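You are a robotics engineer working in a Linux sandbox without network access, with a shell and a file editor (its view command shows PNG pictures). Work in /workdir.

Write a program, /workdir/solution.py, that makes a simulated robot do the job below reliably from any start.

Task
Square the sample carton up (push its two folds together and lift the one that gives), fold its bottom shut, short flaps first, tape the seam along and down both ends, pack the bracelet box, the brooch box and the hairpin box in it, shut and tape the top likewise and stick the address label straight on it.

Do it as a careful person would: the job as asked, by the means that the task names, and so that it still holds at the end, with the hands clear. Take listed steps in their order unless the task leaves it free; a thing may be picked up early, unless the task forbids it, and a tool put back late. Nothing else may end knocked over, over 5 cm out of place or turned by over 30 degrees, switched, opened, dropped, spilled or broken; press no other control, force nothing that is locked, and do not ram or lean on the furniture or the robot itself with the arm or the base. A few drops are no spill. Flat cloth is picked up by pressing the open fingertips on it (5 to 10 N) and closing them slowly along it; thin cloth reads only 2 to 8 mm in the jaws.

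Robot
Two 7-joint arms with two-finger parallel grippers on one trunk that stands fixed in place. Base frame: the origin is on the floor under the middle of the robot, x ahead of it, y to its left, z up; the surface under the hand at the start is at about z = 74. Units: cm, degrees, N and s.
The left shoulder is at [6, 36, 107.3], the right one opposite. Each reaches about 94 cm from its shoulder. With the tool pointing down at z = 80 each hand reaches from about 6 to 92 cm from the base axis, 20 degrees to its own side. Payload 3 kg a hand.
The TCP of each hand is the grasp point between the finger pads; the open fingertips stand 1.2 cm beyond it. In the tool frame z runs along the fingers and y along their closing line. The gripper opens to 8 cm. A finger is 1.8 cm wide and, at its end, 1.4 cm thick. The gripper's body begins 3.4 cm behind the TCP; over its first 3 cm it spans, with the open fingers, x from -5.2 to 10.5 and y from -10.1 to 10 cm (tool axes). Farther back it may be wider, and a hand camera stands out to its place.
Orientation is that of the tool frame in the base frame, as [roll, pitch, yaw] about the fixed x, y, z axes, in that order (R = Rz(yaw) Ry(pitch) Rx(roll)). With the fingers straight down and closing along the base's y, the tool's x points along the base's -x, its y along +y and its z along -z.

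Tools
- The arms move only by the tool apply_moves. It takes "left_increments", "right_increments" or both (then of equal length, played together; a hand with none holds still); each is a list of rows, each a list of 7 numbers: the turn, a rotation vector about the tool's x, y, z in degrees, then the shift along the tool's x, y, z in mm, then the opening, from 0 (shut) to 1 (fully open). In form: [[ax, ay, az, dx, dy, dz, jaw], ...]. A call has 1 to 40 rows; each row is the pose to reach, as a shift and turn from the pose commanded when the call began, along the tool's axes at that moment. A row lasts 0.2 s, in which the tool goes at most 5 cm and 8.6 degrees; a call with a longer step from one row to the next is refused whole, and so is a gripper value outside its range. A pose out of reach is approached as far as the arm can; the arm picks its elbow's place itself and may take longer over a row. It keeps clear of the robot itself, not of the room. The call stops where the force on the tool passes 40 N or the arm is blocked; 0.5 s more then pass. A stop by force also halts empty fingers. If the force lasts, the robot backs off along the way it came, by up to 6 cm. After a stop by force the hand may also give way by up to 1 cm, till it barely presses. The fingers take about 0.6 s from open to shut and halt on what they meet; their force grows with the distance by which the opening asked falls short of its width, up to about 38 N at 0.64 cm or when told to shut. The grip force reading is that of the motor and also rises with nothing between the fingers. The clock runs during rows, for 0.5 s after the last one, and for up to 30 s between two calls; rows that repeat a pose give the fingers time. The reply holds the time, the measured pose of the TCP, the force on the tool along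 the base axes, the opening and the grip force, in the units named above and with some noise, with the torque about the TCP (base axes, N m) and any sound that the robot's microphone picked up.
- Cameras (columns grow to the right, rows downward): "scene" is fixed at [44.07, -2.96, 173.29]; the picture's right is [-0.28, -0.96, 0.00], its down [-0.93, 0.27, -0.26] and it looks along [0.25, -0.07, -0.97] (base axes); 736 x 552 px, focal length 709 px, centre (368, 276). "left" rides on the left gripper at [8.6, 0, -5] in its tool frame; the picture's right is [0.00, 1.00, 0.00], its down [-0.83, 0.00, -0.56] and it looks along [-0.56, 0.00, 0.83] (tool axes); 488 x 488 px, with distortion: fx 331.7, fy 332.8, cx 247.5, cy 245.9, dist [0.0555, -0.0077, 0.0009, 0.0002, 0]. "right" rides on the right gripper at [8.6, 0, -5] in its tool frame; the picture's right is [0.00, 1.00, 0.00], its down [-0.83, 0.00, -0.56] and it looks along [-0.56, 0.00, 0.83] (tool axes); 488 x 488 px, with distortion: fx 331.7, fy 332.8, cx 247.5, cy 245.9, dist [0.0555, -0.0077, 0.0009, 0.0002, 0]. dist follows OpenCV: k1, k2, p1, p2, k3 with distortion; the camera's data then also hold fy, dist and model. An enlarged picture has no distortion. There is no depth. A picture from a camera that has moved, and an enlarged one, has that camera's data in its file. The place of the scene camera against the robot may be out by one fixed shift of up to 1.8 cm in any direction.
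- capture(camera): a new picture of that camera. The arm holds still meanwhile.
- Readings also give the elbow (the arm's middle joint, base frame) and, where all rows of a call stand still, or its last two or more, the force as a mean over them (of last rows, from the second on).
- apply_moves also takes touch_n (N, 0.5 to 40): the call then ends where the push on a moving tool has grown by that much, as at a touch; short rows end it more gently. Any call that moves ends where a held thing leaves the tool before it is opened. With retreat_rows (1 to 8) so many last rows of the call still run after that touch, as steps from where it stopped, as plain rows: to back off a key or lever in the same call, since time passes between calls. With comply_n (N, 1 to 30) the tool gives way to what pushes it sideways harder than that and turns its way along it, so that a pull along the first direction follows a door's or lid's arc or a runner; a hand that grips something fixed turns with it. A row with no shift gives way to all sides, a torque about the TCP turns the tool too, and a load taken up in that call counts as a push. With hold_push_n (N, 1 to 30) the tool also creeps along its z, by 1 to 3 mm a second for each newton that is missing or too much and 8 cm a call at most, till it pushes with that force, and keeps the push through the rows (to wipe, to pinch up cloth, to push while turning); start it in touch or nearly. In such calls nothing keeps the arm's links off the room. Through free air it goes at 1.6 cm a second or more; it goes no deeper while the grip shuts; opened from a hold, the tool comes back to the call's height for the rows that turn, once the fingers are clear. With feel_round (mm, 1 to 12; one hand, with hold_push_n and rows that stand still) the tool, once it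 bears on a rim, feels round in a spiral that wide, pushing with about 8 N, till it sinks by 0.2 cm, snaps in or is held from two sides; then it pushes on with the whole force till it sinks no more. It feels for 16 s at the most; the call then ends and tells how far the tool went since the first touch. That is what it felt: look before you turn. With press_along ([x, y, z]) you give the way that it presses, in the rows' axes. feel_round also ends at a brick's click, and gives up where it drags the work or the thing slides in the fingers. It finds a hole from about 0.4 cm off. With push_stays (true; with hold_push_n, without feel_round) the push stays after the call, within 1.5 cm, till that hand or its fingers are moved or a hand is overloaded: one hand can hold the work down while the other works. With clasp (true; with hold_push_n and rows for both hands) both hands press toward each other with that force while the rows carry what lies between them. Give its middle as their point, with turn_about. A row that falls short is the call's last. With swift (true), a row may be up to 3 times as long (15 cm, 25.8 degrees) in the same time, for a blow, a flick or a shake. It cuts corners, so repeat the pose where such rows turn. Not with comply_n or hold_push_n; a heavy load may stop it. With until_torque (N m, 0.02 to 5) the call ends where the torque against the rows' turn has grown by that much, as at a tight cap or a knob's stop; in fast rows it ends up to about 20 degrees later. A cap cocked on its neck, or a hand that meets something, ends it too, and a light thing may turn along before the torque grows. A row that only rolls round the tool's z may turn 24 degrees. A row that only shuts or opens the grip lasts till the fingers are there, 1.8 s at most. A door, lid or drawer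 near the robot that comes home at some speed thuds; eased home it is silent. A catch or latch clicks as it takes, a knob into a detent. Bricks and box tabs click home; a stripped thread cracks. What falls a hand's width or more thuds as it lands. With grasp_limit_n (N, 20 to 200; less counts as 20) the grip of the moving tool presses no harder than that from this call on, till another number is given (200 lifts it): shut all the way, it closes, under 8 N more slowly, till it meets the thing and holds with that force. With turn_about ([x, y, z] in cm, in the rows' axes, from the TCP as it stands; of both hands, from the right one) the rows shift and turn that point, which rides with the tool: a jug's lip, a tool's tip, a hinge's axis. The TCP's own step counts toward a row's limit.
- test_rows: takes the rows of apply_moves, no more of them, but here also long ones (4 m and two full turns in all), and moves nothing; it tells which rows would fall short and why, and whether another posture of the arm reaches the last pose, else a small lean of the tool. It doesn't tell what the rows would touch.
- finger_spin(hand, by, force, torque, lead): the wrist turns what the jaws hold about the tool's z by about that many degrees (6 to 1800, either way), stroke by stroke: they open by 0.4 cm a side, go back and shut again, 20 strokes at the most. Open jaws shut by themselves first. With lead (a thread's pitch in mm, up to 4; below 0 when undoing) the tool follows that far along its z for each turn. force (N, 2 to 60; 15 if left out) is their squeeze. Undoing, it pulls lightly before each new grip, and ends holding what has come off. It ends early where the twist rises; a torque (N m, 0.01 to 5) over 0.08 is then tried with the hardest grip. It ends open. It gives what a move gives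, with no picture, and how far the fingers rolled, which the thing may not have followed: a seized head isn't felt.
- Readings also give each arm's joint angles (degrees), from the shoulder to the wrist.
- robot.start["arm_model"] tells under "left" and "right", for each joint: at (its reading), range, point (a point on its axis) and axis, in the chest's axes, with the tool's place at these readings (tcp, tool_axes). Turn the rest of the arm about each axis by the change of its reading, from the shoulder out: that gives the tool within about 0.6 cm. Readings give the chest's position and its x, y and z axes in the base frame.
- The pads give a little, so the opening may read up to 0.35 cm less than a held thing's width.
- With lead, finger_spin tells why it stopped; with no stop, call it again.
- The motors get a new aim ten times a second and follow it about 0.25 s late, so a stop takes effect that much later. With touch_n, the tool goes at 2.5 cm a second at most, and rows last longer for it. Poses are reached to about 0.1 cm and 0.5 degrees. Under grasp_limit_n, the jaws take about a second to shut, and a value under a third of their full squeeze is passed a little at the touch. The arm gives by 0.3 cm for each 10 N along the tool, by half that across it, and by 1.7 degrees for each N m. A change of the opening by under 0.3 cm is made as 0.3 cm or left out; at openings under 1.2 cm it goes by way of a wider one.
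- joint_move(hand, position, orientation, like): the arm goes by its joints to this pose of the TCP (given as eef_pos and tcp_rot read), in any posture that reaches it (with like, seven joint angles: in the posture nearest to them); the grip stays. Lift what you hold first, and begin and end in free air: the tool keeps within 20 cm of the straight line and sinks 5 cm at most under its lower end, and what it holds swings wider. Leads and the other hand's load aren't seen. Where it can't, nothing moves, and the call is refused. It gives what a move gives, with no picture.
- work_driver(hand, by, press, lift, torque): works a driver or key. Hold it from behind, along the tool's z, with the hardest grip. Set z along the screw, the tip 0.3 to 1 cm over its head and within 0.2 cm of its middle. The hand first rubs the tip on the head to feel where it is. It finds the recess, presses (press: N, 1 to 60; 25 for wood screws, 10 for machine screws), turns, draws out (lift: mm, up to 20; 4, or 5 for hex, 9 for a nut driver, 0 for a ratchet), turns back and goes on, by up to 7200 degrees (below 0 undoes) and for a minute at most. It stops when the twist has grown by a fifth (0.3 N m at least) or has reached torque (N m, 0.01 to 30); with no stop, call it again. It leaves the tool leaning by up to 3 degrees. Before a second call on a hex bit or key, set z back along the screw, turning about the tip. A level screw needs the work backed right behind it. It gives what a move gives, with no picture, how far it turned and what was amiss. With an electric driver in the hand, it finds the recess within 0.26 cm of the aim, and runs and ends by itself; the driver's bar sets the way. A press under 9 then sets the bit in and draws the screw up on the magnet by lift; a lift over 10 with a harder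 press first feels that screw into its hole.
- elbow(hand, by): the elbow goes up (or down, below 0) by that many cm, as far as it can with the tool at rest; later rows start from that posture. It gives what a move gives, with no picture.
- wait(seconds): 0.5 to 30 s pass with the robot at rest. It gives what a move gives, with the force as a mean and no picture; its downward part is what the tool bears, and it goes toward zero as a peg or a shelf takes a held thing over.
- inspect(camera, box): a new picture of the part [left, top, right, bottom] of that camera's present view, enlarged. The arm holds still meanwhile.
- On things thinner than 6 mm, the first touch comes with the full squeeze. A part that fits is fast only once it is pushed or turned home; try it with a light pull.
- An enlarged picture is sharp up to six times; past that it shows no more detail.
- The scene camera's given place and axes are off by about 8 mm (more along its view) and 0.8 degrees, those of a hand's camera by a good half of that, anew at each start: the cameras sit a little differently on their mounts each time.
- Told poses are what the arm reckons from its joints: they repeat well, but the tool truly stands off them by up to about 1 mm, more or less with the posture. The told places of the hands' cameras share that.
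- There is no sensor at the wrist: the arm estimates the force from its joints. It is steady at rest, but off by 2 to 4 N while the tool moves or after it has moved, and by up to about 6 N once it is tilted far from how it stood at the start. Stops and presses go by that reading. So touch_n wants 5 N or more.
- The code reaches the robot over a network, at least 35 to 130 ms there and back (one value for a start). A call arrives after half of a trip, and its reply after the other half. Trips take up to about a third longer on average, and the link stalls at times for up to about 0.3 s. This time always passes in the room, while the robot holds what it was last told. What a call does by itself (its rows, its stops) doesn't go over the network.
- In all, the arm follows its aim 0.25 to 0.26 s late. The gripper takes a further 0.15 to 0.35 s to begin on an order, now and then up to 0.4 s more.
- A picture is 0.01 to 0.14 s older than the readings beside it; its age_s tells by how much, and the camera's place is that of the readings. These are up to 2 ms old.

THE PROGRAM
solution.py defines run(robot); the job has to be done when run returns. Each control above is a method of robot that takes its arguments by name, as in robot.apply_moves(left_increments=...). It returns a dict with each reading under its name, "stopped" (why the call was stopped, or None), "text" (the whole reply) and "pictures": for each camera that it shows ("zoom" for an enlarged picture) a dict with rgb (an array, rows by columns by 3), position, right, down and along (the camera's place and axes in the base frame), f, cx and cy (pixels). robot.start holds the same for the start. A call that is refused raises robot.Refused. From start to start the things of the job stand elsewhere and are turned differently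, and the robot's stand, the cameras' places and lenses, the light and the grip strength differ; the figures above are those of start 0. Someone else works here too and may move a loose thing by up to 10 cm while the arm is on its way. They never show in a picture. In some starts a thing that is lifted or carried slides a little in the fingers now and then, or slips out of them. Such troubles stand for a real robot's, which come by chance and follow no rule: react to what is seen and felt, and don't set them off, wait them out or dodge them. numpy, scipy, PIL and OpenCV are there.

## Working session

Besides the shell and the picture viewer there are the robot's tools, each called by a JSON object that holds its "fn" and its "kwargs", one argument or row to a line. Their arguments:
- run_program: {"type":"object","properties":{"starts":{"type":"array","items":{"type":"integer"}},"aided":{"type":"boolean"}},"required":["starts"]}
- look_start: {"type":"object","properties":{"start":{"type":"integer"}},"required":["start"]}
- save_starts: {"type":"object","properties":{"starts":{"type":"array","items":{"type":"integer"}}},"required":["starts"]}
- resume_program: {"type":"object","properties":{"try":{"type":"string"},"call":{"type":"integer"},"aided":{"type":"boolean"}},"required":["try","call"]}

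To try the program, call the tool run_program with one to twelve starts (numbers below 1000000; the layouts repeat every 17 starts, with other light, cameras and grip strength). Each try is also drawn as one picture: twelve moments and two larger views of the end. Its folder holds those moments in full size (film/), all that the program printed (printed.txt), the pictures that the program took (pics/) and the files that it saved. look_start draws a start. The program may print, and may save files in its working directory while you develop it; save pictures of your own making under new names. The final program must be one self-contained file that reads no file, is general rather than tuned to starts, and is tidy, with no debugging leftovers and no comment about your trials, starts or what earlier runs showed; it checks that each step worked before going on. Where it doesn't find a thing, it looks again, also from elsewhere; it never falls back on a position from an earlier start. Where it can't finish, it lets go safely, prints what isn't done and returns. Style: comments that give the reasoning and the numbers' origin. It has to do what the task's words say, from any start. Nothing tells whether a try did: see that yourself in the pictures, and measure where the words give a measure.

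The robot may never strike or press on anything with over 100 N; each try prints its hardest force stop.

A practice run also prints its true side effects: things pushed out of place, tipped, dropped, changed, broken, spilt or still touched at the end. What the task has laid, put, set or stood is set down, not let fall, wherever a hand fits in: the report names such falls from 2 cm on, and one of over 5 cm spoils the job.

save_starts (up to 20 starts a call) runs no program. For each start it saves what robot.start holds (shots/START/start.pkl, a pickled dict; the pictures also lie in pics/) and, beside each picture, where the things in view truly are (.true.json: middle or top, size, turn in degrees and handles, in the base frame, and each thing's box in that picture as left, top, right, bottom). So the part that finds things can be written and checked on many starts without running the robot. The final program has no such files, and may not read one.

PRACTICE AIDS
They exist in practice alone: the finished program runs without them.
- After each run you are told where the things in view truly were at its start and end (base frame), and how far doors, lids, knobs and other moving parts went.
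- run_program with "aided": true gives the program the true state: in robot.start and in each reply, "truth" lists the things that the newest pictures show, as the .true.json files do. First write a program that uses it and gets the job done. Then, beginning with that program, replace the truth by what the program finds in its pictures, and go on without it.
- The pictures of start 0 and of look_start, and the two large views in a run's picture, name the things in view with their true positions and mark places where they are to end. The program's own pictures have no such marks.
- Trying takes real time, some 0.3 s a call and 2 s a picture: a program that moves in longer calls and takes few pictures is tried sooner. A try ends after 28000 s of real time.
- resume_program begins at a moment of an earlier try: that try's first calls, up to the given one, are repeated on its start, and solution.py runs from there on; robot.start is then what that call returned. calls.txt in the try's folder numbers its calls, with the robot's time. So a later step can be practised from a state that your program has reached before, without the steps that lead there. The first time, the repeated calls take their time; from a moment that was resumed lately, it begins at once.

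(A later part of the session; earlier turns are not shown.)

```bash
cd /workdir && cat src/c_eyes.py | head -c 29000
```

```text
# ---------------------------------------------------------------- pictures

@dataclass
class Camera:
    """What is learnt about a hand's camera: its mount's error, in its own axes, and the table's tint as it sees it."""
    mount: Pose = field(default_factory=lambda: lying_at((0, 0, 0), 0))
    wood: np.ndarray = field(default_factory=lambda: vec(0.17, -0.3))


class View:
    """An undistorted picture from a hand's camera, with the camera's calibrated pose."""

    def __init__(self, picture, hand, tool_pose, camera):
        self.hand, self.tool, self.camera = hand, tool_pose, camera
        self.focal, self.centre = vec(picture['f'], picture.get('fy', picture['f'])), vec(picture['cx'], picture['cy'])
        K = np.array([[self.focal[0], 0, self.centre[0]], [0, self.focal[1], self.centre[1]], [0, 0, 1]])
        self.size = picture['rgb'].shape[1::-1]
        maps = cv2.initUndistortRectifyMap(K, vec(*picture.get('dist', [0] * 5)), None, K, self.size, cv2.CV_32FC1)
        self.rgb = cv2.remap(picture['rgb'], *maps, cv2.INTER_CUBIC, borderMode=cv2.BORDER_REPLICATE).astype(np.float32)
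        axes = Rotation.from_matrix(np.column_stack([picture[axis] for axis in ('right', 'down', 'along')]))
        self.told = Pose(vec(*picture['position']), axes.as_matrix())
        # Pixels that show the room, and not the picture's rim or the hand's own fingers.
        usable = cv2.remap(np.ones(self.size[::-1], np.uint8), *maps, cv2.INTER_NEAREST)
        self.filled = cv2.erode(usable, np.ones((5, 5)), borderValue=0).astype(np.float32)
        for side in (-1, 1):
            finger = [(x, side * (tool_pose.gap / 2 + y), z) for x in (-1.1, 1.1)
                      for y, z in ((-0.1, 1.3), (1.6, 1.3), (0, -4.5), (3.4, -4.5))]
            cv2.fillConvexPoly(usable, cv2.convexHull(self.project(tool_pose.place(finger)).astype(np.int32)), 0)
        self.usable = cv2.erode(usable, np.ones((9, 9)), borderValue=0).astype(np.float32)
        red, green, blue = np.log(self.rgb + 8).transpose(2, 0, 1)
        self.shades = np.dstack([(red + green + blue) / 3, red - green, blue - green])
        self.cue_maps = {}

    @property
    def pose(self):
        return self.told @ self.camera.mount

    def of_fingers(self):
        """The same picture with the fingers in it, from the camera's told place in the tool's axes."""
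        view = copy.copy(self)
        view.told, view.camera, view.usable, view.cue_maps = self.tool.inverse() @ self.told, Camera(), self.filled, {}
        return view

    def colours(self):
        """For each pixel, the nearest colour of the palette."""
        tint = cv2.GaussianBlur(self.shades, (0, 0), 1)[..., 1:] - self.camera.wood
        return np.argmin([((tint - colour) ** 2) @ (1, 0.4) for colour in PALETTE.values()], axis=0)

    def shows(self, colour):
        shown = self.colours == list(PALETTE).index(colour)
        if colour == 'white':       # the grey floor has the same tint, but is darker than the table
            shown &= self.shades[..., 0] > np.median(self.shades[..., 0])
        return shown.astype(np.float32)

    def cues(self, blur, colour):
        """For each pixel its edge, as a vector at twice the angle of the edge's normal, and the share of a colour.

        Twice the angle makes an edge count the same whichever side is the darker. The vector is nearly
        1 long on the crest of any clear edge, so that no single strong edge outweighs the rest.
        """
        if (blur, colour) not in self.cue_maps:
            smooth = cv2.GaussianBlur(self.shades, (0, 0), blur) * np.float32([1, 2, 1.3])
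            dx, dy = (cv2.Sobel(smooth, -1, *way) * (blur / 8) for way in ((1, 0), (0, 1)))
            edge = np.dstack([(dx * dx - dy * dy).sum(axis=2), 2 * (dx * dy).sum(axis=2)])
            strength = np.sqrt(np.linalg.norm(edge, axis=2)) + 1e-6
            crest = cv2.dilate(strength, np.ones((2 * round(1.5 * blur) + 1,) * 2))
            cues = np.dstack([edge / (strength * (crest + 0.04))[..., None], cv2.GaussianBlur(self.shows(colour), (0, 0), blur)])
            self.cue_maps[blur, colour] = cues * self.usable[..., None]
        return self.cue_maps[blur, colour]

    def project(self, points):
        pose = self.pose
        local = (points - pose.p) @ pose.R
        return local[..., :2] / np.maximum(local[..., 2:], 0.5) * self.focal + self.centre

    def on_plane(self, pixels, z):
        """Where these pixels' rays meet the level plane at height z."""
        pose, flat = self.pose, (np.asarray(pixels) - self.centre) / self.focal
        rays = np.concatenate([flat, np.ones_like(flat[..., :1])], axis=-1) @ pose.R.T
        return pose.p + rays * (z - pose.p[2]) / np.minimum(rays[..., 2:], -1e-3)

    @staticmethod
    def read(image, pixels):
        """An image's values at pixels given in an array of rows by columns."""
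        return cv2.remap(image, np.clip(pixels, -9, 9999).astype(np.float32), None, cv2.INTER_LINEAR)

    def sees(self, pixels):
        return self.read(self.usable, pixels) > 0.5


class Plan:
    """A level grid over the table, onto which views are laid."""

    def __init__(self, z, step, low=(15, -110), high=(115, 60)):
        x, y = np.meshgrid(np.arange(low[0], high[0], step), np.arange(low[1], high[1], step), indexing='ij')
        self.points, self.step = np.dstack([x, y, np.full_like(x, z)]), step

    def lay(self, view, image, farthest=75):
        """The image on this grid, and where the view covers it."""
        pixels = view.project(self.points)
        near = np.linalg.norm(self.points - view.pose.p, axis=2) < farthest
        return view.read(image, pixels), view.sees(pixels) & near


class Overlay:
    """A shape laid over views. It scores how well the shape would fit them with slightly other parameters."""

    def __init__(self, views, shape_of, values, blur):
        def points_of(shape):
            return np.vstack([np.mean(shape.strokes(), axis=0), shape.spots])
        self.values, shape = values, shape_of(values)
        points, (starts, ends) = points_of(shape), shape.strokes()
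        # The points at the present values, then how they move with each parameter.
        motion = np.array([points] + [(points_of(shape_of(values + step)) - points) / 0.1 for step in 0.1 * np.eye(len(values))])
        self.layers, self.length = [], 1e-6
        for view in views:
            pose = view.pose
            seen = view.sees(view.project(points)[None])[0] & ~shape.hides(points, pose.p)
            if seen.sum() < 5:
                continue
            du, dv = (view.project(ends) - view.project(starts)).T
            length = np.hypot(du, dv) + 1e-9
            weights = np.zeros((len(points), 3))
            weights[:len(starts), :2] = np.column_stack([dv * dv - du * du, -2 * du * dv]) / length[:, None]
            self.length += length[seen[:len(starts)]].sum()
            weights[len(starts):, 2] = 0.5 * length[seen[:len(starts)]].sum() / max(len(shape.spots), 1)
            local = motion[:, seen] @ pose.R
            local[0] -= pose.p @ pose.R
            pixels = max(1.0, round(blur * view.focal[0] / np.median(local[0, :, 2])))
            self.layers.append((view, view.cues(pixels, shape.colour), local.astype(np.float32), weights[seen].astype(np.float32)))

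    def scores(self, trials):
        """For each trial: the length in pixels that lies on the pictures' edges, and the like for the colour."""
        offsets = np.column_stack([np.ones(len(trials)), trials - self.values]).astype(np.float32)
        total = np.zeros((len(trials), 3))
        for view, cues, local, weights in self.layers:
            at = np.tensordot(offsets, local, 1)
            pixels = at[..., :2] / np.maximum(at[..., 2:], 0.5) * np.float32(view.focal) + np.float32(view.centre)
            total += np.einsum('tpc,pc->tc', view.read(cues, pixels), weights)
        return np.column_stack([total[:, 0] + total[:, 1], total[:, 2]])


@dataclass
class Fit:
    values: np.ndarray
    score: float
    edges: float        # the share of the shape's visible edges that the pictures bear out
    colour: float       # the share of its spots that have its colour


def fit(views, shape_of, starts, spread, keep=4):
    """The parameters, within `spread` of one of the starts, at which a shape fits the views best.

    Trials strewn over blurred pictures give a few candidates; each is then narrowed down on ever sharper ones.
    """
    random, spread = np.random.default_rng(0), np.asarray(spread, float)
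    candidates = []
    for start in starts:
        overlay = Overlay(views, shape_of, np.asarray(start, float), 0.6)
        # Things are mostly where they were expected, so half of the trials stay near the start.
        reach = np.repeat([1, 0.25], 3000 // max(2, len(starts)))[:, None] * spread
        trials = start + reach * random.uniform(-1, 1, reach.shape)
        candidates += zip(overlay.scores(trials).sum(axis=1), trials)
    candidates, fits = [values for _, values in sorted(candidates, key=lambda c: -c[0])], []
    while candidates and len(fits) < keep:
        values = candidates[0]
        candidates = [other for other in candidates[:200] if np.abs((other - values) / spread).max() > 0.3]
        for blur in (0.6, 0.25, 0.08):
            overlay = Overlay(views, shape_of, values, blur)
            # A step moves the shape's points by about as much as the pictures are blurred.
            lever = np.max([np.linalg.norm(local[1:], axis=2).max(axis=1) for *_, local, _ in overlay.layers] or [1], axis=0)
            scatter = np.diag(np.minimum((blur + 0.1) / (lever + 1e-6), spread / 2) ** 2) * 2
            for _ in range(7):
                trials = random.multivariate_normal(values, scatter, 120)
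                best = trials[np.argsort(-overlay.scores(trials).sum(axis=1))[:15]]
                scatter = 0.4 * scatter + 0.6 * (best - values).T @ (best - values) / len(best)
                values = best.mean(axis=0)
        overlay = Overlay(views, shape_of, values, 0.08)
        edges, colour = overlay.scores(values[None])[0]
        fits.append(Fit(values, edges + colour - 0.15 * overlay.length, edges / overlay.length, 2 * colour / overlay.length))
    return max(fits, key=lambda f: f.score)


class Eyes:
    def __init__(self, arms):
        self.arms = arms
        self.cameras = {hand: Camera() for hand in HANDS}
        self.table_edges = None

    def look(self, *hands):
        return [View(self.arms.call('capture', camera=hand)['pictures'][hand], hand, self.arms.pose(hand), self.cameras[hand])
                for hand in hands]

    # ------------------------------------------------------------ calibration

    def learn_wood(self, views):
        """The commonest tint before the robot is that of the bare table."""
        plan = Plan(TABLE, 2, (42, -75), (78, 18))
        for hand, camera in self.cameras.items():
            laid = [plan.lay(view, cv2.blur(view.shades, (15, 15))) for view in views if view.hand == hand]
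            tints = np.vstack([shades[seen][:, 1:] for shades, seen in laid])
            alike = (np.abs(tints[:, None] - tints) < (0.015, 0.04)).all(axis=2)
            camera.wood = tints[alike[alike.sum(axis=1).argmax()]].mean(axis=0)

    def grain_matches(self, views, reach):
        """Pairs of pixels in two views that show the same spot of the table's grain."""
        plan, half = Plan(TABLE, 0.15), 16
        far = half + round(reach / plan.step)
        laid = []
        for view in views:
            shades, seen = plan.lay(view, view.shades, 60)
            grain = cv2.GaussianBlur(shades[..., 0], (0, 0), 0.8) - cv2.GaussianBlur(shades[..., 0], (0, 0), 5)
            # Only bare wood is at the table's height. The flat carton is redder by 0.09 or more.
            bare = (np.abs(cv2.blur(shades, (12, 12))[..., 1:] - view.camera.wood) < (0.05, 0.15)).all(axis=2)
            laid.append((view, grain, cv2.erode((seen & bare).astype(np.uint8), np.ones((2 * half + 5,) * 2))))
        matches = []
        for (one, grain, seen), (two, other, also) in itertools.combinations(laid, 2):
            pairs = []
            for i, j in np.argwhere((seen & also)[far:-far:16, far:-far:16]) * 16 + far:
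                likeness = cv2.matchTemplate(other[i - far:i + far + 1, j - far:j + far + 1],
                                             grain[i - half:i + half + 1, j - half:j + half + 1], cv2.TM_CCOEFF_NORMED)
                _, best, _, (col, row) = cv2.minMaxLoc(likeness)
                if best > 0.7 and 0 < min(row, col) and max(row, col) < len(likeness) - 1:
                    peak = [at + (c - a) / (2 * (2 * b - a - c) + 1e-9) for at, (a, b, c) in (
                        (row, likeness[row - 1:row + 2, col]), (col, likeness[row, col - 1:col + 2]))]
                    pairs.append((plan.points[i, j], plan.points[i, j] + vec(*peak, far - half) * plan.step
                                  - (far - half) * plan.step))
            if pairs:
                here, there = np.swapaxes(pairs, 0, 1)
                matches.append((one, one.project(here), two, two.project(there)))
        return matches

    def calibrate(self, views):
        """Correct each camera's mount: the fingers show how it is shifted, the table's grain how it is turned."""
        tcp = {}        # in the camera's axes: where the TCP should be, and where the picture has it
        for hand in HANDS:
            own = [view.of_fingers() for view in views if view.hand == hand]
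            shift = self.accept(f'the {hand} fingers', fit(own, lambda p: FINGERS.at(lying_at(p, 0)), [0 * X], (1.3, 1, 1.5)), 0.25)
            tcp[hand] = own[0].told.inverse().place([0 * X, shift])

        def misfit(turns):
            for hand, turn in zip(HANDS, turns.reshape(2, 3)):
                R = Rotation.from_rotvec(turn, degrees=True).as_matrix()
                self.cameras[hand].mount = Pose(tcp[hand][0] - R @ tcp[hand][1], R)
            gaps = [(one.on_plane(here, TABLE) - two.on_plane(there, TABLE))[:, :2] for one, here, two, there in matches]
            return np.concatenate(gaps + [0.05 * turns.reshape(3, 2)]).ravel()
        turns, matches = np.zeros(6), []
        misfit(turns)
        self.learn_wood(views)
        # A degree on either mount adds up to 2 cm on the table.
        for reach, scale in ((2.1, 0.3), (0.8, 0.06)):
            matches = self.grain_matches(views, reach)
            turns = least_squares(misfit, turns, loss='cauchy', f_scale=scale).x
            gaps = np.linalg.norm(misfit(turns).reshape(-1, 2), axis=1)
        if (gaps < 0.25).sum() < 60:
            raise Snag('the cameras could not be calibrated on the table')

    # ------------------------------------------------------------ finding things

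    @staticmethod
    def shares(views, colour, z):
        """A plan at height z and, on it, the share of the views that show this colour."""
        plan = Plan(z, 0.5, (20, -100), (108, 55))
        shown, seen = np.swapaxes([plan.lay(view, view.shows(colour), 90) for view in views], 0, 1)
        return plan, (shown * seen).sum(axis=0) / np.maximum(seen.sum(axis=0), min(2, len(views)))

    def find_table(self, views):
        """The table is the largest area of wood, with the carton on it."""
        (plan, wood), (_, card) = (self.shares(views, colour, TABLE) for colour in ('wood', 'card'))
        parts, _ = ndimage.label(ndimage.binary_opening(ndimage.gaussian_filter(wood + card, 1) > 0.6, iterations=4))
        top = parts == np.bincount(parts[parts > 0]).argmax()
        self.table_edges = ConvexHull(plan.points[top][:, :2]).equations

    def margin(self, points):
        """How far each point is from the nearest edge of the table; below 0 beyond it."""
        return -(points[..., :2] @ self.table_edges[:, :2].T + self.table_edges[:, 2]).max(axis=-1)

    def accept(self, what, found, edges, colour=-1.0):
        if found.edges < edges or found.colour < colour:
            raise Snag(f'{what} is not to be seen')
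        return found.values

    def likeliest(self, what, views, shape_of, searches):
        """Of what the searches find, the one whose edges the views bear out best."""
        def support(candidate):
            overlay = Overlay(views, lambda values: shape_of(candidate), np.zeros(1), 0.08)
            return overlay.scores(np.zeros((1, 1)))[0, 0] / overlay.length
        found = []
        for search in searches:
            with contextlib.suppress(Snag):
                found.append(search())
        if not found:
            raise Snag(f'{what} is not to be seen')
        return max(found, key=support)

    def locate(self, what, views, shape, z, guess=None, mark=0 * X, period=360, least=(0.3, 0.25)):
        """The pose of a shape that lies level at height z. The search starts from patches of its colour.

        `mark` is the middle of the largest such patch in the shape's axes. Where a thing really lies, it has
        about 1.5 times the `least` shares of edges and colour; elsewhere the edges come to 0.1.
        """
        plan, share = self.shares(views, shape.colour, z + shape.spots[0, 2])
        density = ndimage.gaussian_filter(share, 5) - ndimage.gaussian_filter(share, 16)    # no wide areas
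        density *= np.where(self.margin(plan.points) > -6, 1, 0.2)      # the room has all colours
        starts = []
        if guess:
            starts.append((*guess.place(mark)[:2], guess.heading))
            density *= np.linalg.norm(plan.points[..., :2] - starts[0][:2], axis=2) < 18
        for _ in range(1 if guess else 4):
            seed = plan.points.reshape(-1, 3)[density.argmax()]
            density *= np.linalg.norm(plan.points - seed, axis=2) > 12
            # From near by, too little of a long thing shows to tell its ends apart.
            headings = guess.heading + np.arange(-60, 91, 30) if guess else range(0, period, 30)
            starts += [(*seed[:2], heading) for heading in headings]

        def pose_of(values):
            return lying_at((*values[:2], z), values[2]) @ lying_at(-level(mark), 0)
        pose = pose_of(self.accept(what, fit(views, lambda values: shape.at(pose_of(values)), starts, (4, 4, 18)), *least))
        return lying_at(pose.p, guess.heading + wrap(pose.heading - guess.heading, period)) if guess else pose

    def box(self, name, views, guess=None):
        return self.locate(f'the {name} box', views, box_shape(name), TABLE + BOXES[name][2] / 2, guess, period=180)

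    def fallen_box(self, name, views):
        """After a fall a box may also stand on a long side, with its lid facing either way."""
        side = Pose(0 * X, turned(X, 90))
        return self.likeliest(f'the {name} box', views, box_shape(name).at, [
            lambda: self.box(name, views),
            lambda: self.locate('the box', views, box_shape(name, True).at(side), TABLE + BOXES[name][1] / 2) @ side])

    def gun(self, views, guess=None):
        """The gun's pose. It lies on its plate, or as high and as tilted as the guess."""
        guess_pose = guess or lying_at(GUN_LEVEL * Z, 0)
        tilt = Pose(0 * X, turned(Z, -guess_pose.heading) @ guess_pose.R)
        mark = ROLL if on_its_plate(guess_pose) else 0 * X
        return self.locate('the tape gun', views, GUN.at(tilt), guess_pose.p[2], guess and guess @ tilt.inverse(),
                           tilt.place(mark), least=(0.4, 0.12)) @ tilt

    def rough_guns(self, views):
        """Three poses that put the gun's handle on blue in the views, and its roll and roller on tape."""
        def evidence(*colours):
            # Bare wood rules a point out; behind anything else it may be hidden.
            images = [cv2.GaussianBlur(1.3 * sum(map(view.shows, colours)) - 0.7 * view.shows('wood') - 0.3, (0, 0), 2)
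                      * view.usable for view in views]
            return lambda points: sum(view.read(image, view.project(points)) for view, image in zip(views, images))
        blue, tape = evidence('blue'), evidence('blue', 'tape')
        grid = np.vstack([Plan(z, 1.5).points for z in np.arange(TABLE + 1.5, TABLE + 28, 1.5)])
        # The higher a point, the fewer views see it and the likelier it is a blue thing far off in the room.
        likely = blue(grid) - 9 * (self.margin(grid) < -4) - 0.03 * grid[..., 2]
        model = np.vstack([np.linspace(-5 * X, 5 * X, 5), ring(ROLL, 4)[:-1:4], ROLLER])
        random = np.random.default_rng(0)
        for _ in range(3):
            seed = grid.reshape(-1, 3)[likely.argmax()]
            likely[np.linalg.norm(grid - seed, axis=2) < 9] = -99
            p, R = seed + 3 * random.normal(size=(15000, 3)), Rotation.from_quat(random.normal(size=(15000, 4)))
            for spread in (1.5, 1, 0.7, 0.4, 0.2):
                points = p[:, None] + model @ R.inv().as_matrix()
                scores = (blue(points[:, :5]).mean(axis=1) + tape(points[:, 5:]).mean(axis=1)
                          - 9 * (points[..., 2].min(axis=1) < TABLE))
                best = np.repeat(np.argsort(-scores)[:100], 50)
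                shift, turn = spread * random.normal(size=(2, len(best), 3))
                p, R = p[best] + shift, R[best] * Rotation.from_rotvec(turn * (0.3, 0.08, 0.08))
            yield Pose(p[0], R[0].as_matrix())

    def fallen_gun(self, views):
        """After a fall the gun may rest in any way, also on or against another thing. Its edges settle how."""
        # Colours tell where handle and roll are, but hardly how it is turned about the line between them.
        spindle = lying_at(ROLL, heading_of(ROLL))

        def pose_of(values):
            return posed(values[:3], values[3:]) @ spindle.inverse()
        found = max((fit(views, lambda values: GUN.at(pose_of(values)),
                         [(*rough.p, roll, *rough.angles[1:]) for roll in range(0, 360, 30)], (3, 3, 3, 18, 15, 15), keep=6)
                     for rough in (pose @ spindle for pose in self.rough_guns(views))), key=lambda found: found.score)
        # A score of 500 takes two views; in a single one the room can mimic the gun.
        gun = pose_of(self.accept('the tape gun', found, 0.33 if found.score > 500 else 1))
        return lying_at(gun.at_height(GUN_LEVEL).p, gun.heading) if on_its_plate(gun) else gun

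    def label(self, views, guess=None):
        return self.locate('the label', views, FED_LABEL, TABLE + FEEDER[2], guess, least=(0.35, 0.3))

    def leaflet(self, views):
        """It stands at the back of the table and faces the robot."""
        starts = list(itertools.product(range(78, 103, 8), range(-48, 1, 8), (-10, 10)))
        x, y, heading = self.accept('the leaflet', fit(
            views, lambda values: LEAFLET.at(lying_at((*values[:2], TABLE), values[2])), starts, (4, 4, 10), keep=8), 0.15)
        return lying_at((x, y, TABLE), heading)

    def stuck_label(self, views, guess):
        return self.locate('the label on the carton', views, BARE_LABEL, guess.p[2], guess, period=180)

    def lying_carton(self, views, skew):
        k = Carton(0 * X, 0, skew=skew)
        pose = self.locate('the carton', views, k.shape().at(lying_at(-TABLE * Z, 0)), TABLE, mark=7.5 * X, least=(0.2, 0.05))
        return replace(k, c=level(pose.p), heading=pose.heading)

    def stray_carton(self, views, guess, loose):
        """A standing carton that may be anywhere. The search starts where most views show its browns."""
        (plan, *_), shares = zip(*(self.shares(views, colour, TABLE + 5) for colour in ('card', 'print', 'tape')))
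        density = ndimage.gaussian_filter(sum(shares) * (self.margin(plan.points) > 0), 10, mode='constant')
        x, y, _ = plan.points.reshape(-1, 3)[density.argmax()]

        def carton_of(values):
            return replace(guess, c=vec(*values[:2], 0), heading=values[2])
        found = fit(views, lambda values: carton_of(values).shape(),
                    [(x, y, guess.heading + off) for off in range(-90, 90, 30)], (6, 6, 15))
        return self.carton(views, carton_of(found.values), loose)

    def carton(self, views, guess, loose=()):
        """Measure the carton's place, and then each loose angle together with the place."""
        k = guess
        for name in (None, *loose):
            def carton_of(values):
                moved = replace(k, c=vec(*values[:2], 0), heading=values[2])
                return moved if not name else replace(moved, skew=values[3]) if name == 'skew' else moved.folded(**{name: values[3]})
            place = (*k.c[:2], k.heading)
            if name:
                angle, slack = (k.skew, 2) if name == 'skew' else (k.flaps[name], 0.3)
                starts = [(*place, max(2, angle + off) if name == 'skew' else angle + off) for off in (-30, -15, 0, 15, 30)]
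                found = fit(views, lambda values: carton_of(values).shape(), starts, (slack, slack, 2 * slack, 9))
            else:
                found = fit(views, lambda values: carton_of(values).shape(), [place], (11, 11, 15))
            k = carton_of(found.values)
        # Many of the carton's edges are flat joints that hardly show: a true fit comes to 0.25 to 0.45.
        self.accept('the carton', found, 0.17)
        return k

    def shows_inside(self, name, views, k):
        """Whether a box is in the open carton. A lid has 40 square cm; a third of that must show."""
        plan, share = self.shares(views, name, TABLE + 5)
        inside = (np.abs((plan.points - k.c) @ np.column_stack([k.a, k.n])) < (LONG / 2, WIDE / 2)).all(axis=2)
        return share[inside].sum() * plan.step ** 2 > 13

    @staticmethod
    def tape_gaps(views, k):
        """Where tape is lacking, judged in each hand's view of its own half of the carton.

        Tape is less blue than the card beside it by 0.3 in the shade and by 1.1 on the top.
        """
        gaps = []
        for view in views:
            out = -k.inward(view.hand)
            top = k.c + (k.rim + CARD / 2) * Z
            for part, line in (('on the seam', [top + s * out for s in (1, 5, 9)]),
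                               (f'on the {view.hand} end', [top + 11.36 * out - z * Z for z in (1.5, 2.5, 3.5)])):
                middle, beside = (np.median(view.read(view.shades, view.project(
                    np.array(line)[:, None] + across[:, None] * direction(k.heading + k.skew)))[..., 2], axis=1)
                    for across in (np.linspace(-1.5, 1.5, 9), np.r_[-6:-3.5:5j, 3.5:6:5j]))
                if (middle - beside).max() > -0.17:
                    gaps.append(part)
        return gaps

    def gun_turn(self, view, hand):
        """How far the held gun has turned in the jaws. Only the other hand's camera, facing the nose, tells that."""
        found = fit([view], lambda values: GUN_NOSE.at(hand @ gun_grip(0, values[0]).inverse()), [(0,)], (10,))
        return self.accept("the gun's nose", found, 0.35)[0]

    def gun_slide(self, view, turn):
        """How far the held gun has slid along itself, seen from the hand that holds it."""
        found = fit([view], lambda values: GUN.at(view.tool @ gun_grip(values[0], turn).inverse()), [(0,)], (2.5,))
        return self.accept('the gun in the hand', found, 0.3)[0]
```

```bash
cd /workdir && cat src/c_eyes.py | tail -c +29001
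```

```text
(no output)
```

```bash
cd /workdir && sed -n 1,345p src/d_job.py
```

```text
# ---------------------------------------------------------------- the job

class Job:
    """The steps. Each looks before it touches and checks what it has done."""

    # With the seam at this heading the right hand can draw the gun along it while the left holds the flaps.
    SEAM = -60
    # With its elbow turned in, the left arm's wrist stays clear of its limits while it pushes on the left end wall.
    ELBOW_IN = [80, 17, -70, 110, 53, 94, -129]

    def __init__(self, robot):
        self.arms = Arms(robot)
        self.eyes = Eyes(self.arms)
        self.troubles = Snag, robot.Refused
        self.carton = self.gun = self.gun_home = self.label = self.leaflet = None
        self.next_carton = None     # what the step in hand is about to make of the carton
        self.boxes = {}             # those on the table
        self.packed = []
        self.creased, self.taped = set(), set()     # the carton's stages in which that has been done
        self.tape_checked = True
        self.labelled = False
        self.put_down = None        # how to be rid of what a hand holds
        self.flat_place = self.work_place = None
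        self.random = np.random.default_rng(0)

    def pick(self, options, merit):
        """One of the options with the most merit. Chance decides among near equals, so that a second try differs."""
        return max(options, key=lambda option: merit(option) + 0.2 * self.random.random())

    # ------------------------------------------------------------ looking round

    def look_round(self, setbacks):
        """Three views from each hand. After a setback they come from other places, and more cover the carton's top and the table's ends."""
        arms, views = self.arms, []
        shift, turn = ((0, 0), (4, 25), (-4, -20))[setbacks % 3]
        stations = [(50, 36, 114, 0, 16), (60, 46, 110, 90, 0), (66, 30, 108, 155, 0)]
        if setbacks:
            stations = [(55, 22, 122, 90, 0), (50, 42, 114, -100 - turn, 0), (68, 38, 112, -45 - turn, 10)] + stations
        arms.rise(110, *HANDS)
        for x, y, z, yaw, lean in stations:
            # Mirrored about y = -19, the middle of the things' usual spread.
            arms.hop({hand: Pose(vec(x + shift, -19 + side * y, z), tool(X, lean, -direction(-side * (yaw + turn))), OPEN)
                      for hand, side in (('right', -1), ('left', 1))}, 108)
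            views += self.eyes.look(*HANDS)
        return views

    def take_stock(self, setbacks):
        """Find all the things afresh."""
        eyes, views = self.eyes, self.look_round(setbacks)
        if eyes.table_edges is None:
            eyes.calibrate(views)
        eyes.find_table(views)
        self.gun = eyes.fallen_gun(views) if self.gun_home else eyes.gun(views)
        self.label, self.leaflet = eyes.label(views), eyes.leaflet(views)
        self.find_carton(views)
        if self.boxes and self.carton.stage == 'upright':
            self.note_packed(self.boxes, self.view_carton())
        self.boxes = {name: (eyes.fallen_box if setbacks else eyes.box)(name, views) for name in BOXES if name not in self.packed}
        if self.carton.stage == 'lying':
            # The flat carton and the right hand beside it need 25.5 cm from the gun; farther right than
            # y = -26 the left hand would not reach. The standing carton keeps 8 cm to the left of that.
            y = max(self.gun.place(GUN.strokes()[0])[:, 1].max() + 25.5, -26)
            self.flat_place, self.work_place = vec(57, y, 0), vec(55, np.clip(y + 8, -15, -10), 0)

    def find_carton(self, views):
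        """Of the states that the carton may be in, take the one that fits best."""
        eyes = self.eyes
        searches = [functools.partial(search, views, k, () if k.stage in self.taped else k.loose)
                    for k in (self.carton, self.next_carton) if k for search in (eyes.carton, eyes.stray_carton)]
        if not self.taped:
            searches += [functools.partial(eyes.lying_carton, views, skew) for skew in (2, 20)[:1 + len(searches)]]
        self.carton, self.next_carton = eyes.likeliest('the carton', views, Carton.shape, searches), None

    def view_carton(self, *loose, hands=HANDS, apart=13):
        """Look at the carton from beyond its ends and measure its place and the angles named as loose."""
        k = self.carton
        z = max(104, k.height + 16)
        goals = {'right': Pose(k.c + apart * k.a + z * Z, upright(k.a), OPEN),
                 'left': Pose(k.c - apart * k.a + z * Z, upright(-k.a), OPEN)}
        self.arms.hop({hand: goal for hand, goal in goals.items() if hand in hands}, z)
        views = self.eyes.look(*hands)
        self.carton, self.next_carton = self.eyes.carton(views, k, loose), None
        return views

    # ------------------------------------------------------------ gift boxes

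    def fixtures(self):
        """The feeder with the label's overhang, and the leaflet's front."""
        return [(self.label @ lying_at((1.3, 0, -FEEDER[2] / 2), 0), FEEDER + 2.6 * X),
                (self.leaflet @ PANEL @ lying_at(-5 * Z, 0), (28.2, 42, 10))]

    def open_carton_block(self, c, heading):
        """The upright carton with its long flaps spread."""
        return (lying_at(c + (TABLE + 8.7) * Z, heading), vec(LONG + 1, WIDE + 2 * FLAP + 1, 17.4))

    def work_blocks(self):
        """The room near the table that the carton, the hands and the gun will sweep."""
        blocks = [patch(self.work_place, self.SEAM, 24, 32), patch(self.work_place, self.SEAM, 50, 8)]
        if self.carton.stage == 'lying':
            blocks += [patch(pose.p, pose.heading, 37, 24.6) for pose in self.drag_way()]
            blocks += [patch(self.flat_place, -90, 48, 24.6), patch(self.flat_place, -90, 61, 4)]    # hands, camera
        return blocks

    @staticmethod
    def box_outline(name, box):
        return box.place(spots(0 * X, *BOXES[name][:2], 5))

    def obstacles(self, name):
        """What stands in the way of a hand that takes this box."""
        blocks = self.fixtures() + [(box, BOXES[other]) for other, box in self.boxes.items() if other != name]
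        if self.carton.stage == 'upright':
            blocks.append(self.open_carton_block(self.carton.c, self.carton.heading))
        return blocks

    def solids(self, but=None):
        """Everything on the table, as blocks."""
        gun = [(self.gun @ pose, size) for pose, size in (HANDLE, GUN_BODY) if but != 'gun']
        boxes = [(box, BOXES[name]) for name, box in self.boxes.items() if name != but]
        return self.fixtures() + gun + boxes + (self.carton.solids() if but != 'carton' else [])

    @staticmethod
    def box_grip(name, end, inset, lean, depth):
        """A hand's pose in the box's axes: `inset` from one end, leaning toward the other, tips `depth` below the lid."""
        length, width, height = BOXES[name]
        return Pose(vec(end * (inset - length / 2), 0, height / 2 + TIP - depth), tool(end * X, lean, end * X),
                    min(OPEN, width + 2.4))

    def room_for(self, hand, pose, blocks):
        arms = self.arms
        return min(clearance(arms.outline(hand, pose), blocks), arms.spare_reach(hand, pose),
                   1 + arms.spare_roll(hand, pose) / 15)

    def packing_grips(self, name):
        """The hand's body is wider than the carton, so the TCP stays 6 cm over its floor.

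        The two boxes that go on the floor are held by one end and hang aslant, so that their other end
        reaches down to it. The bracelet box goes on top of them and is held level.
        """
        inset, lean, depth = (4.0, 0, 1.9) if name == 'bracelet' else (1.3, 20, 1.2)
        return [self.box_grip(name, end, inset, lean, depth) for end in (1, -1)]

    def parking_grips(self, name):
        return [self.box_grip(name, end, BOXES[name][0] / 2 + off, lean, 1.9)
                for lean, off in ((0, 0), (15, 0), (0, -2), (0, 2), (25, 0)) for end in (1, -1)]

    def spot_quality(self, name, box, work):
        """Room left, in cm, for a box that waits here until it is packed."""
        outline = self.box_outline(name, box)
        others = self.obstacles(name)
        room = min(clearance(outline, work), self.eyes.margin(outline).min() - 1, clearance(outline, others) - 2)
        if room > -3:
            others.append(self.open_carton_block(self.work_place, self.SEAM))
            room = min(room, max(self.room_for('left', box @ grip, others) for grip in self.packing_grips(name)))
        return room

    def boxes_in_the_way(self):
        work = self.work_blocks()
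        return [name for name, box in self.boxes.items() if self.spot_quality(name, box, work) < 0.5]

    def clear_workplace(self):
        """Move a gift box out of the room that the work on the carton needs."""
        name = max(self.boxes_in_the_way(), key=lambda name: self.boxes[name].p[1])
        work, blocks = self.work_blocks(), self.obstacles(name)

        def choose(box):
            # The left hand does it if it can; the right one only gets a box part of the way.
            return max(((min(self.room_for(hand, box @ grip, blocks), enough), hand, grip)
                        for hand, enough in (('left', 1.5), ('right', 0.5)) for grip in self.parking_grips(name)), key=first)

        def merit(spot):
            # Up to 2 cm of room count; beyond that, spots far out on the left leave most for the next box.
            return (min(self.spot_quality(name, spot, work), 2) + 3 * min(self.room_for(hand, spot @ grip, blocks) - 1, 0)
                    + 0.02 * spot.p[1] - 1e-4 * angle_between(spot.R, self.boxes[name].R))
        hand, grip = self.take_box(name, choose)
        spot = max((lying_at((x, y, self.boxes[name].p[2]), heading) for x in range(40, 82, 2)
                    for y in range(0, 44 if hand == 'left' else 22, 2) for heading in range(0, 360, 45)), key=merit)
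        self.set_box(hand, name, grip, spot)
        self.boxes[name] = self.eyes.box(name, self.eyes.look(hand), spot)

    def slide(self, hand, way, z):
        """Press the fingertips on something whose top is at about height z and draw it along the table."""
        arms = self.arms
        arms.go(hand, way[0] + 4 * Z)
        if arms.go(hand, way[0] + 0.8 * Z, step=0.5, touch_n=12):
            raise Snag(f'something is in the way of the {hand} hand')
        if not arms.go(hand, way[0].at_height(z + TIP - 0.8), step=0.12, touch_n=6):
            raise Snag('there is nothing under the fingertips')
        arms.shift(hand, -0.25 * Z)      # 8 N, at the arm's 0.3 cm per 10 N
        sunk = (arms.aim[hand].p[2] - way[0].p[2]) * Z
        arms.go(hand, [pose + sunk for pose in way[1:]], step=1, turn=2)
        arms.shift(hand, 5 * Z)

    def nudge(self, point, shift, blocks, gap=0.6):
        """Slide a thing by this point of its top, with the hand and in the way that has most room."""
        options = [(hand, Pose(point + TIP * Z, tool(direction(yaw), lean, direction(yaw)), gap))
                   for lean in (0, 15, -15, -25, 30, 45) for hand in HANDS for yaw in range(0, 360, 20)]

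        def merit(option):
            hand, pose = option
            return min(3, *(self.room_for(hand, pose + d, blocks) for d in (0, shift))) + pose.R[2, 2] * -2
        hand, pose = self.pick(options, merit)
        self.arms.give_way(OTHER[hand], point)
        self.arms.hop({hand: pose + 8 * Z}, max(102, self.carton.height + 14))
        self.slide(hand, [pose, pose + shift], point[2])

    def free_box(self, name, choose):
        """Slide a box by its lid away from what leaves the hand no room to grasp it."""
        box, blocks = self.boxes[name], self.obstacles(name)
        near = blocks + [(pose + 1 * Z, size) for pose, size in self.carton.shape().blocks]

        def merit(shift):
            outlines = np.vstack([self.box_outline(name, box + t * shift) for t in (0.5, 1)])
            return min(choose(box + shift)[0], 1.5, 2 + 3 * clearance(outlines, near), self.eyes.margin(outlines).min())
        shift = max((d * direction(heading) for d in (4, 7, 10) for heading in range(0, 360, 30)), key=merit)
        self.nudge(box.p + BOXES[name][2] / 2 * Z, shift, blocks)
        self.boxes[name] = box + shift

    def boxes_on_edge(self):
        return [name for name, box in self.boxes.items() if box.R[2, 2] < 0.5]

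    def tip_box(self):
        """Draw a box that stands on a long side over by its upper edge, as one tips a book."""
        name = self.boxes_on_edge()[0]
        box, blocks, (_, width, height) = self.boxes[name], self.solids(but=name), BOXES[name]
        out = self.pick([box.R[:, 2], -box.R[:, 2]], lambda out: min(
            1, clearance((box + width * out).place(spots(0 * X, BOXES[name][0], 0)), blocks) / 3,
            self.eyes.margin(box.p + width * out) / 5))
        # The fingertips follow its arc to 50 degrees; it falls over by itself past 35.
        self.nudge(box.p + width / 2 * Z + (height / 2 + 0.2) * out, width * sind(50) * out - 0.8 * Z, blocks)
        self.take_stock(1)

    def take_box(self, name, choose):
        """Look at a box from above and grasp it as `choose` says (room to spare, hand, grip)."""
        arms = self.arms
        for attempt in range(5):
            if choose(self.boxes[name])[0] < 0.4 and attempt < 2:
                self.free_box(name, choose)
            _, hand, grip = choose(self.boxes[name])
            pose = self.boxes[name] @ grip
            high = max(102, self.carton.height + 14)
            if np.linalg.norm(level(arms.aim[hand].p - pose.p)) > 12 or angle_between(arms.aim[hand].R, pose.R) > 30:
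                if self.carton.stage != 'upright' or np.linalg.norm(level(arms.aim[OTHER[hand]].p - pose.p)) < 30:
                    arms.park(OTHER[hand])
                arms.hop({hand: pose.at_height(high)}, high)
            arms.go(hand, pose + 11 * Z, settle=2)
            was, self.boxes[name] = self.boxes[name], self.eyes.box(name, self.eyes.look(hand), self.boxes[name])
            if np.linalg.norm(self.boxes[name].p - was.p) > 1 or angle_between(self.boxes[name].R, was.R) > 10:
                continue
            pose = self.boxes[name] @ grip
            arms.go(hand, pose + 3.5 * Z)
            if not arms.go(hand, pose, step=0.4, touch_n=8):
                arms.grip(hand, 0, grasp_limit_n=20)
                if abs(arms.width(hand) - BOXES[name][1]) < 0.6:
                    self.put_down = functools.partial(self.set_box, hand, name, grip, self.boxes[name])
                    return hand, grip
                arms.grip(hand, grip.gap)
            arms.shift(hand, 11 * Z)
        raise Snag(f'could not grasp the {name} box')

    def carry_box(self, hand, name, grip, goal):
        self.arms.carry(hand, goal + 3 * Z, grip.inverse().place(box_shape(name).strokes()[0]), self.solids(but=name))

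    def set_box(self, hand, name, grip, spot):
        arms, pose = self.arms, spot @ grip
        self.carry_box(hand, name, grip, pose)
        arms.go(hand, pose.opened(0) + 2 * Z)
        arms.go(hand, pose.opened(0) + (-0.3 * Z), step=0.25, touch_n=6)
        self.put_down = None
        arms.grip(hand, pose.gap)
        arms.go(hand, pose + 11 * Z, settle=2)

    def pack(self):
        """Brooch and hairpin box go side by side on the floor, the bracelet box across them.

        So all stay about 1 cm clear of the short flaps, which swing down past level when they are creased.
        """
        arms = self.arms
        # The TCP's place along a and n, its height, and the camera's heading from a.
        places = {'brooch': (1.9, -2.0, 80.8, 194), 'hairpin': (-2.9, 2.4, 80.8, 10), 'bracelet': (0, 1.25, 81.0, -90)}
        name = next(name for name in places if name not in self.packed)
        along, across, z, turn = places[name]

        def choose(box):
            return max(((self.room_for('left', box @ grip, self.obstacles(name)), 'left', grip)
                        for grip in self.packing_grips(name)), key=first)

        def goal():
            k = self.carton
            return Pose(k.c + along * k.a + across * k.n + z * Z, upright(direction(k.heading + turn)))
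        self.view_carton(hands=['right'], apart=24)
        _, grip = self.take_box(name, choose)
        self.carry_box('left', name, grip, goal())
        self.carton = self.eyes.carton(self.eyes.look(*HANDS), self.carton)
        arms.go('left', [goal().at_height(arms.aim['left'].p[2]), goal() + 4 * Z], step=2)
        if arms.go('left', goal(), step=0.4, touch_n=8) and arms.pose('left').p[2] > z + 1.5:
            raise Snag(f'the {name} box does not go into the carton')
        self.put_down = None
        arms.grip('left', BOXES[name][1] + 0.5)
        arms.go('left', goal().at_height(100), settle=2)
        self.note_packed([name], self.eyes.look('left'))
        if name not in self.packed:
            raise Snag(f'the {name} box is not in the carton')

    def note_packed(self, names, views):
        self.packed += [name for name in names if self.eyes.shows_inside(name, views, self.carton)]
        self.boxes = {name: box for name, box in self.boxes.items() if name not in self.packed}

    # ------------------------------------------------------------ setting the carton up

    def drag_way(self):
        """Poses of the flat carton on a way to its place that passes gun, feeder and leaflet."""
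        k = self.carton
        start, change = vec(*k.c[:2], k.heading), vec(*(self.flat_place - k.c)[:2], wrap(-90 - k.heading))
        things = np.vstack([self.gun.place(GUN.strokes()[0]), self.label.place(FED_LABEL.strokes()[0]),
                            self.leaflet.place(np.linspace(-21 * Y, 21 * Y, 22))])

        def way(via):
            shares = np.vstack([np.linspace((0, 0, 0), via, 5), np.linspace(via, (1, 1, 1), 5)[1:]])
            return [lying_at((x, y, 0), heading) for x, y, heading in start + shares * change]

        def merit(via):
            room = min(clearance(things, [patch(pose.p, pose.heading, 37, 24.6) for pose in way(via)]), 1.5)
            return room - 0.1 * np.linalg.norm(np.subtract(via, 0.5))
        return way(max(itertools.product((0, 0.5, 1, 1.2), (0, 0.5, 1), (0, 0.5, 1)), key=merit))

    def drag_flat(self):
        """Slide the flat carton, under two fingertips, to where both hands reach its folds."""
        arms = self.arms
        arms.park('left')
        for attempt in range(7):
            k = self.carton
            arms.hop({'right': Pose(k.c - 6 * X + 104 * Z, upright(-X), OPEN)}, 104)
            k = self.carton = self.eyes.carton(self.eyes.look('right'), k)
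            if self.lies_in_place(1.5, 4) or self.boxes_in_the_way():
                return
            # The wrist takes 70 degrees in one go, half of them to either side.
            way = [pose for pose in self.drag_way() if abs(wrap(pose.heading - k.heading)) < 71]
            turn = wrap(way[-1].heading - k.heading)
            touch = Pose(3 * X + (k.height + TIP) * Z, upright(-direction(-turn / 2 - k.heading)))
            self.slide('right', [pose @ touch for pose in way], TABLE + 1.2)
            self.carton = replace(k, c=way[-1].p, heading=way[-1].heading)
        raise Snag('the flat carton does not follow the fingers')
```

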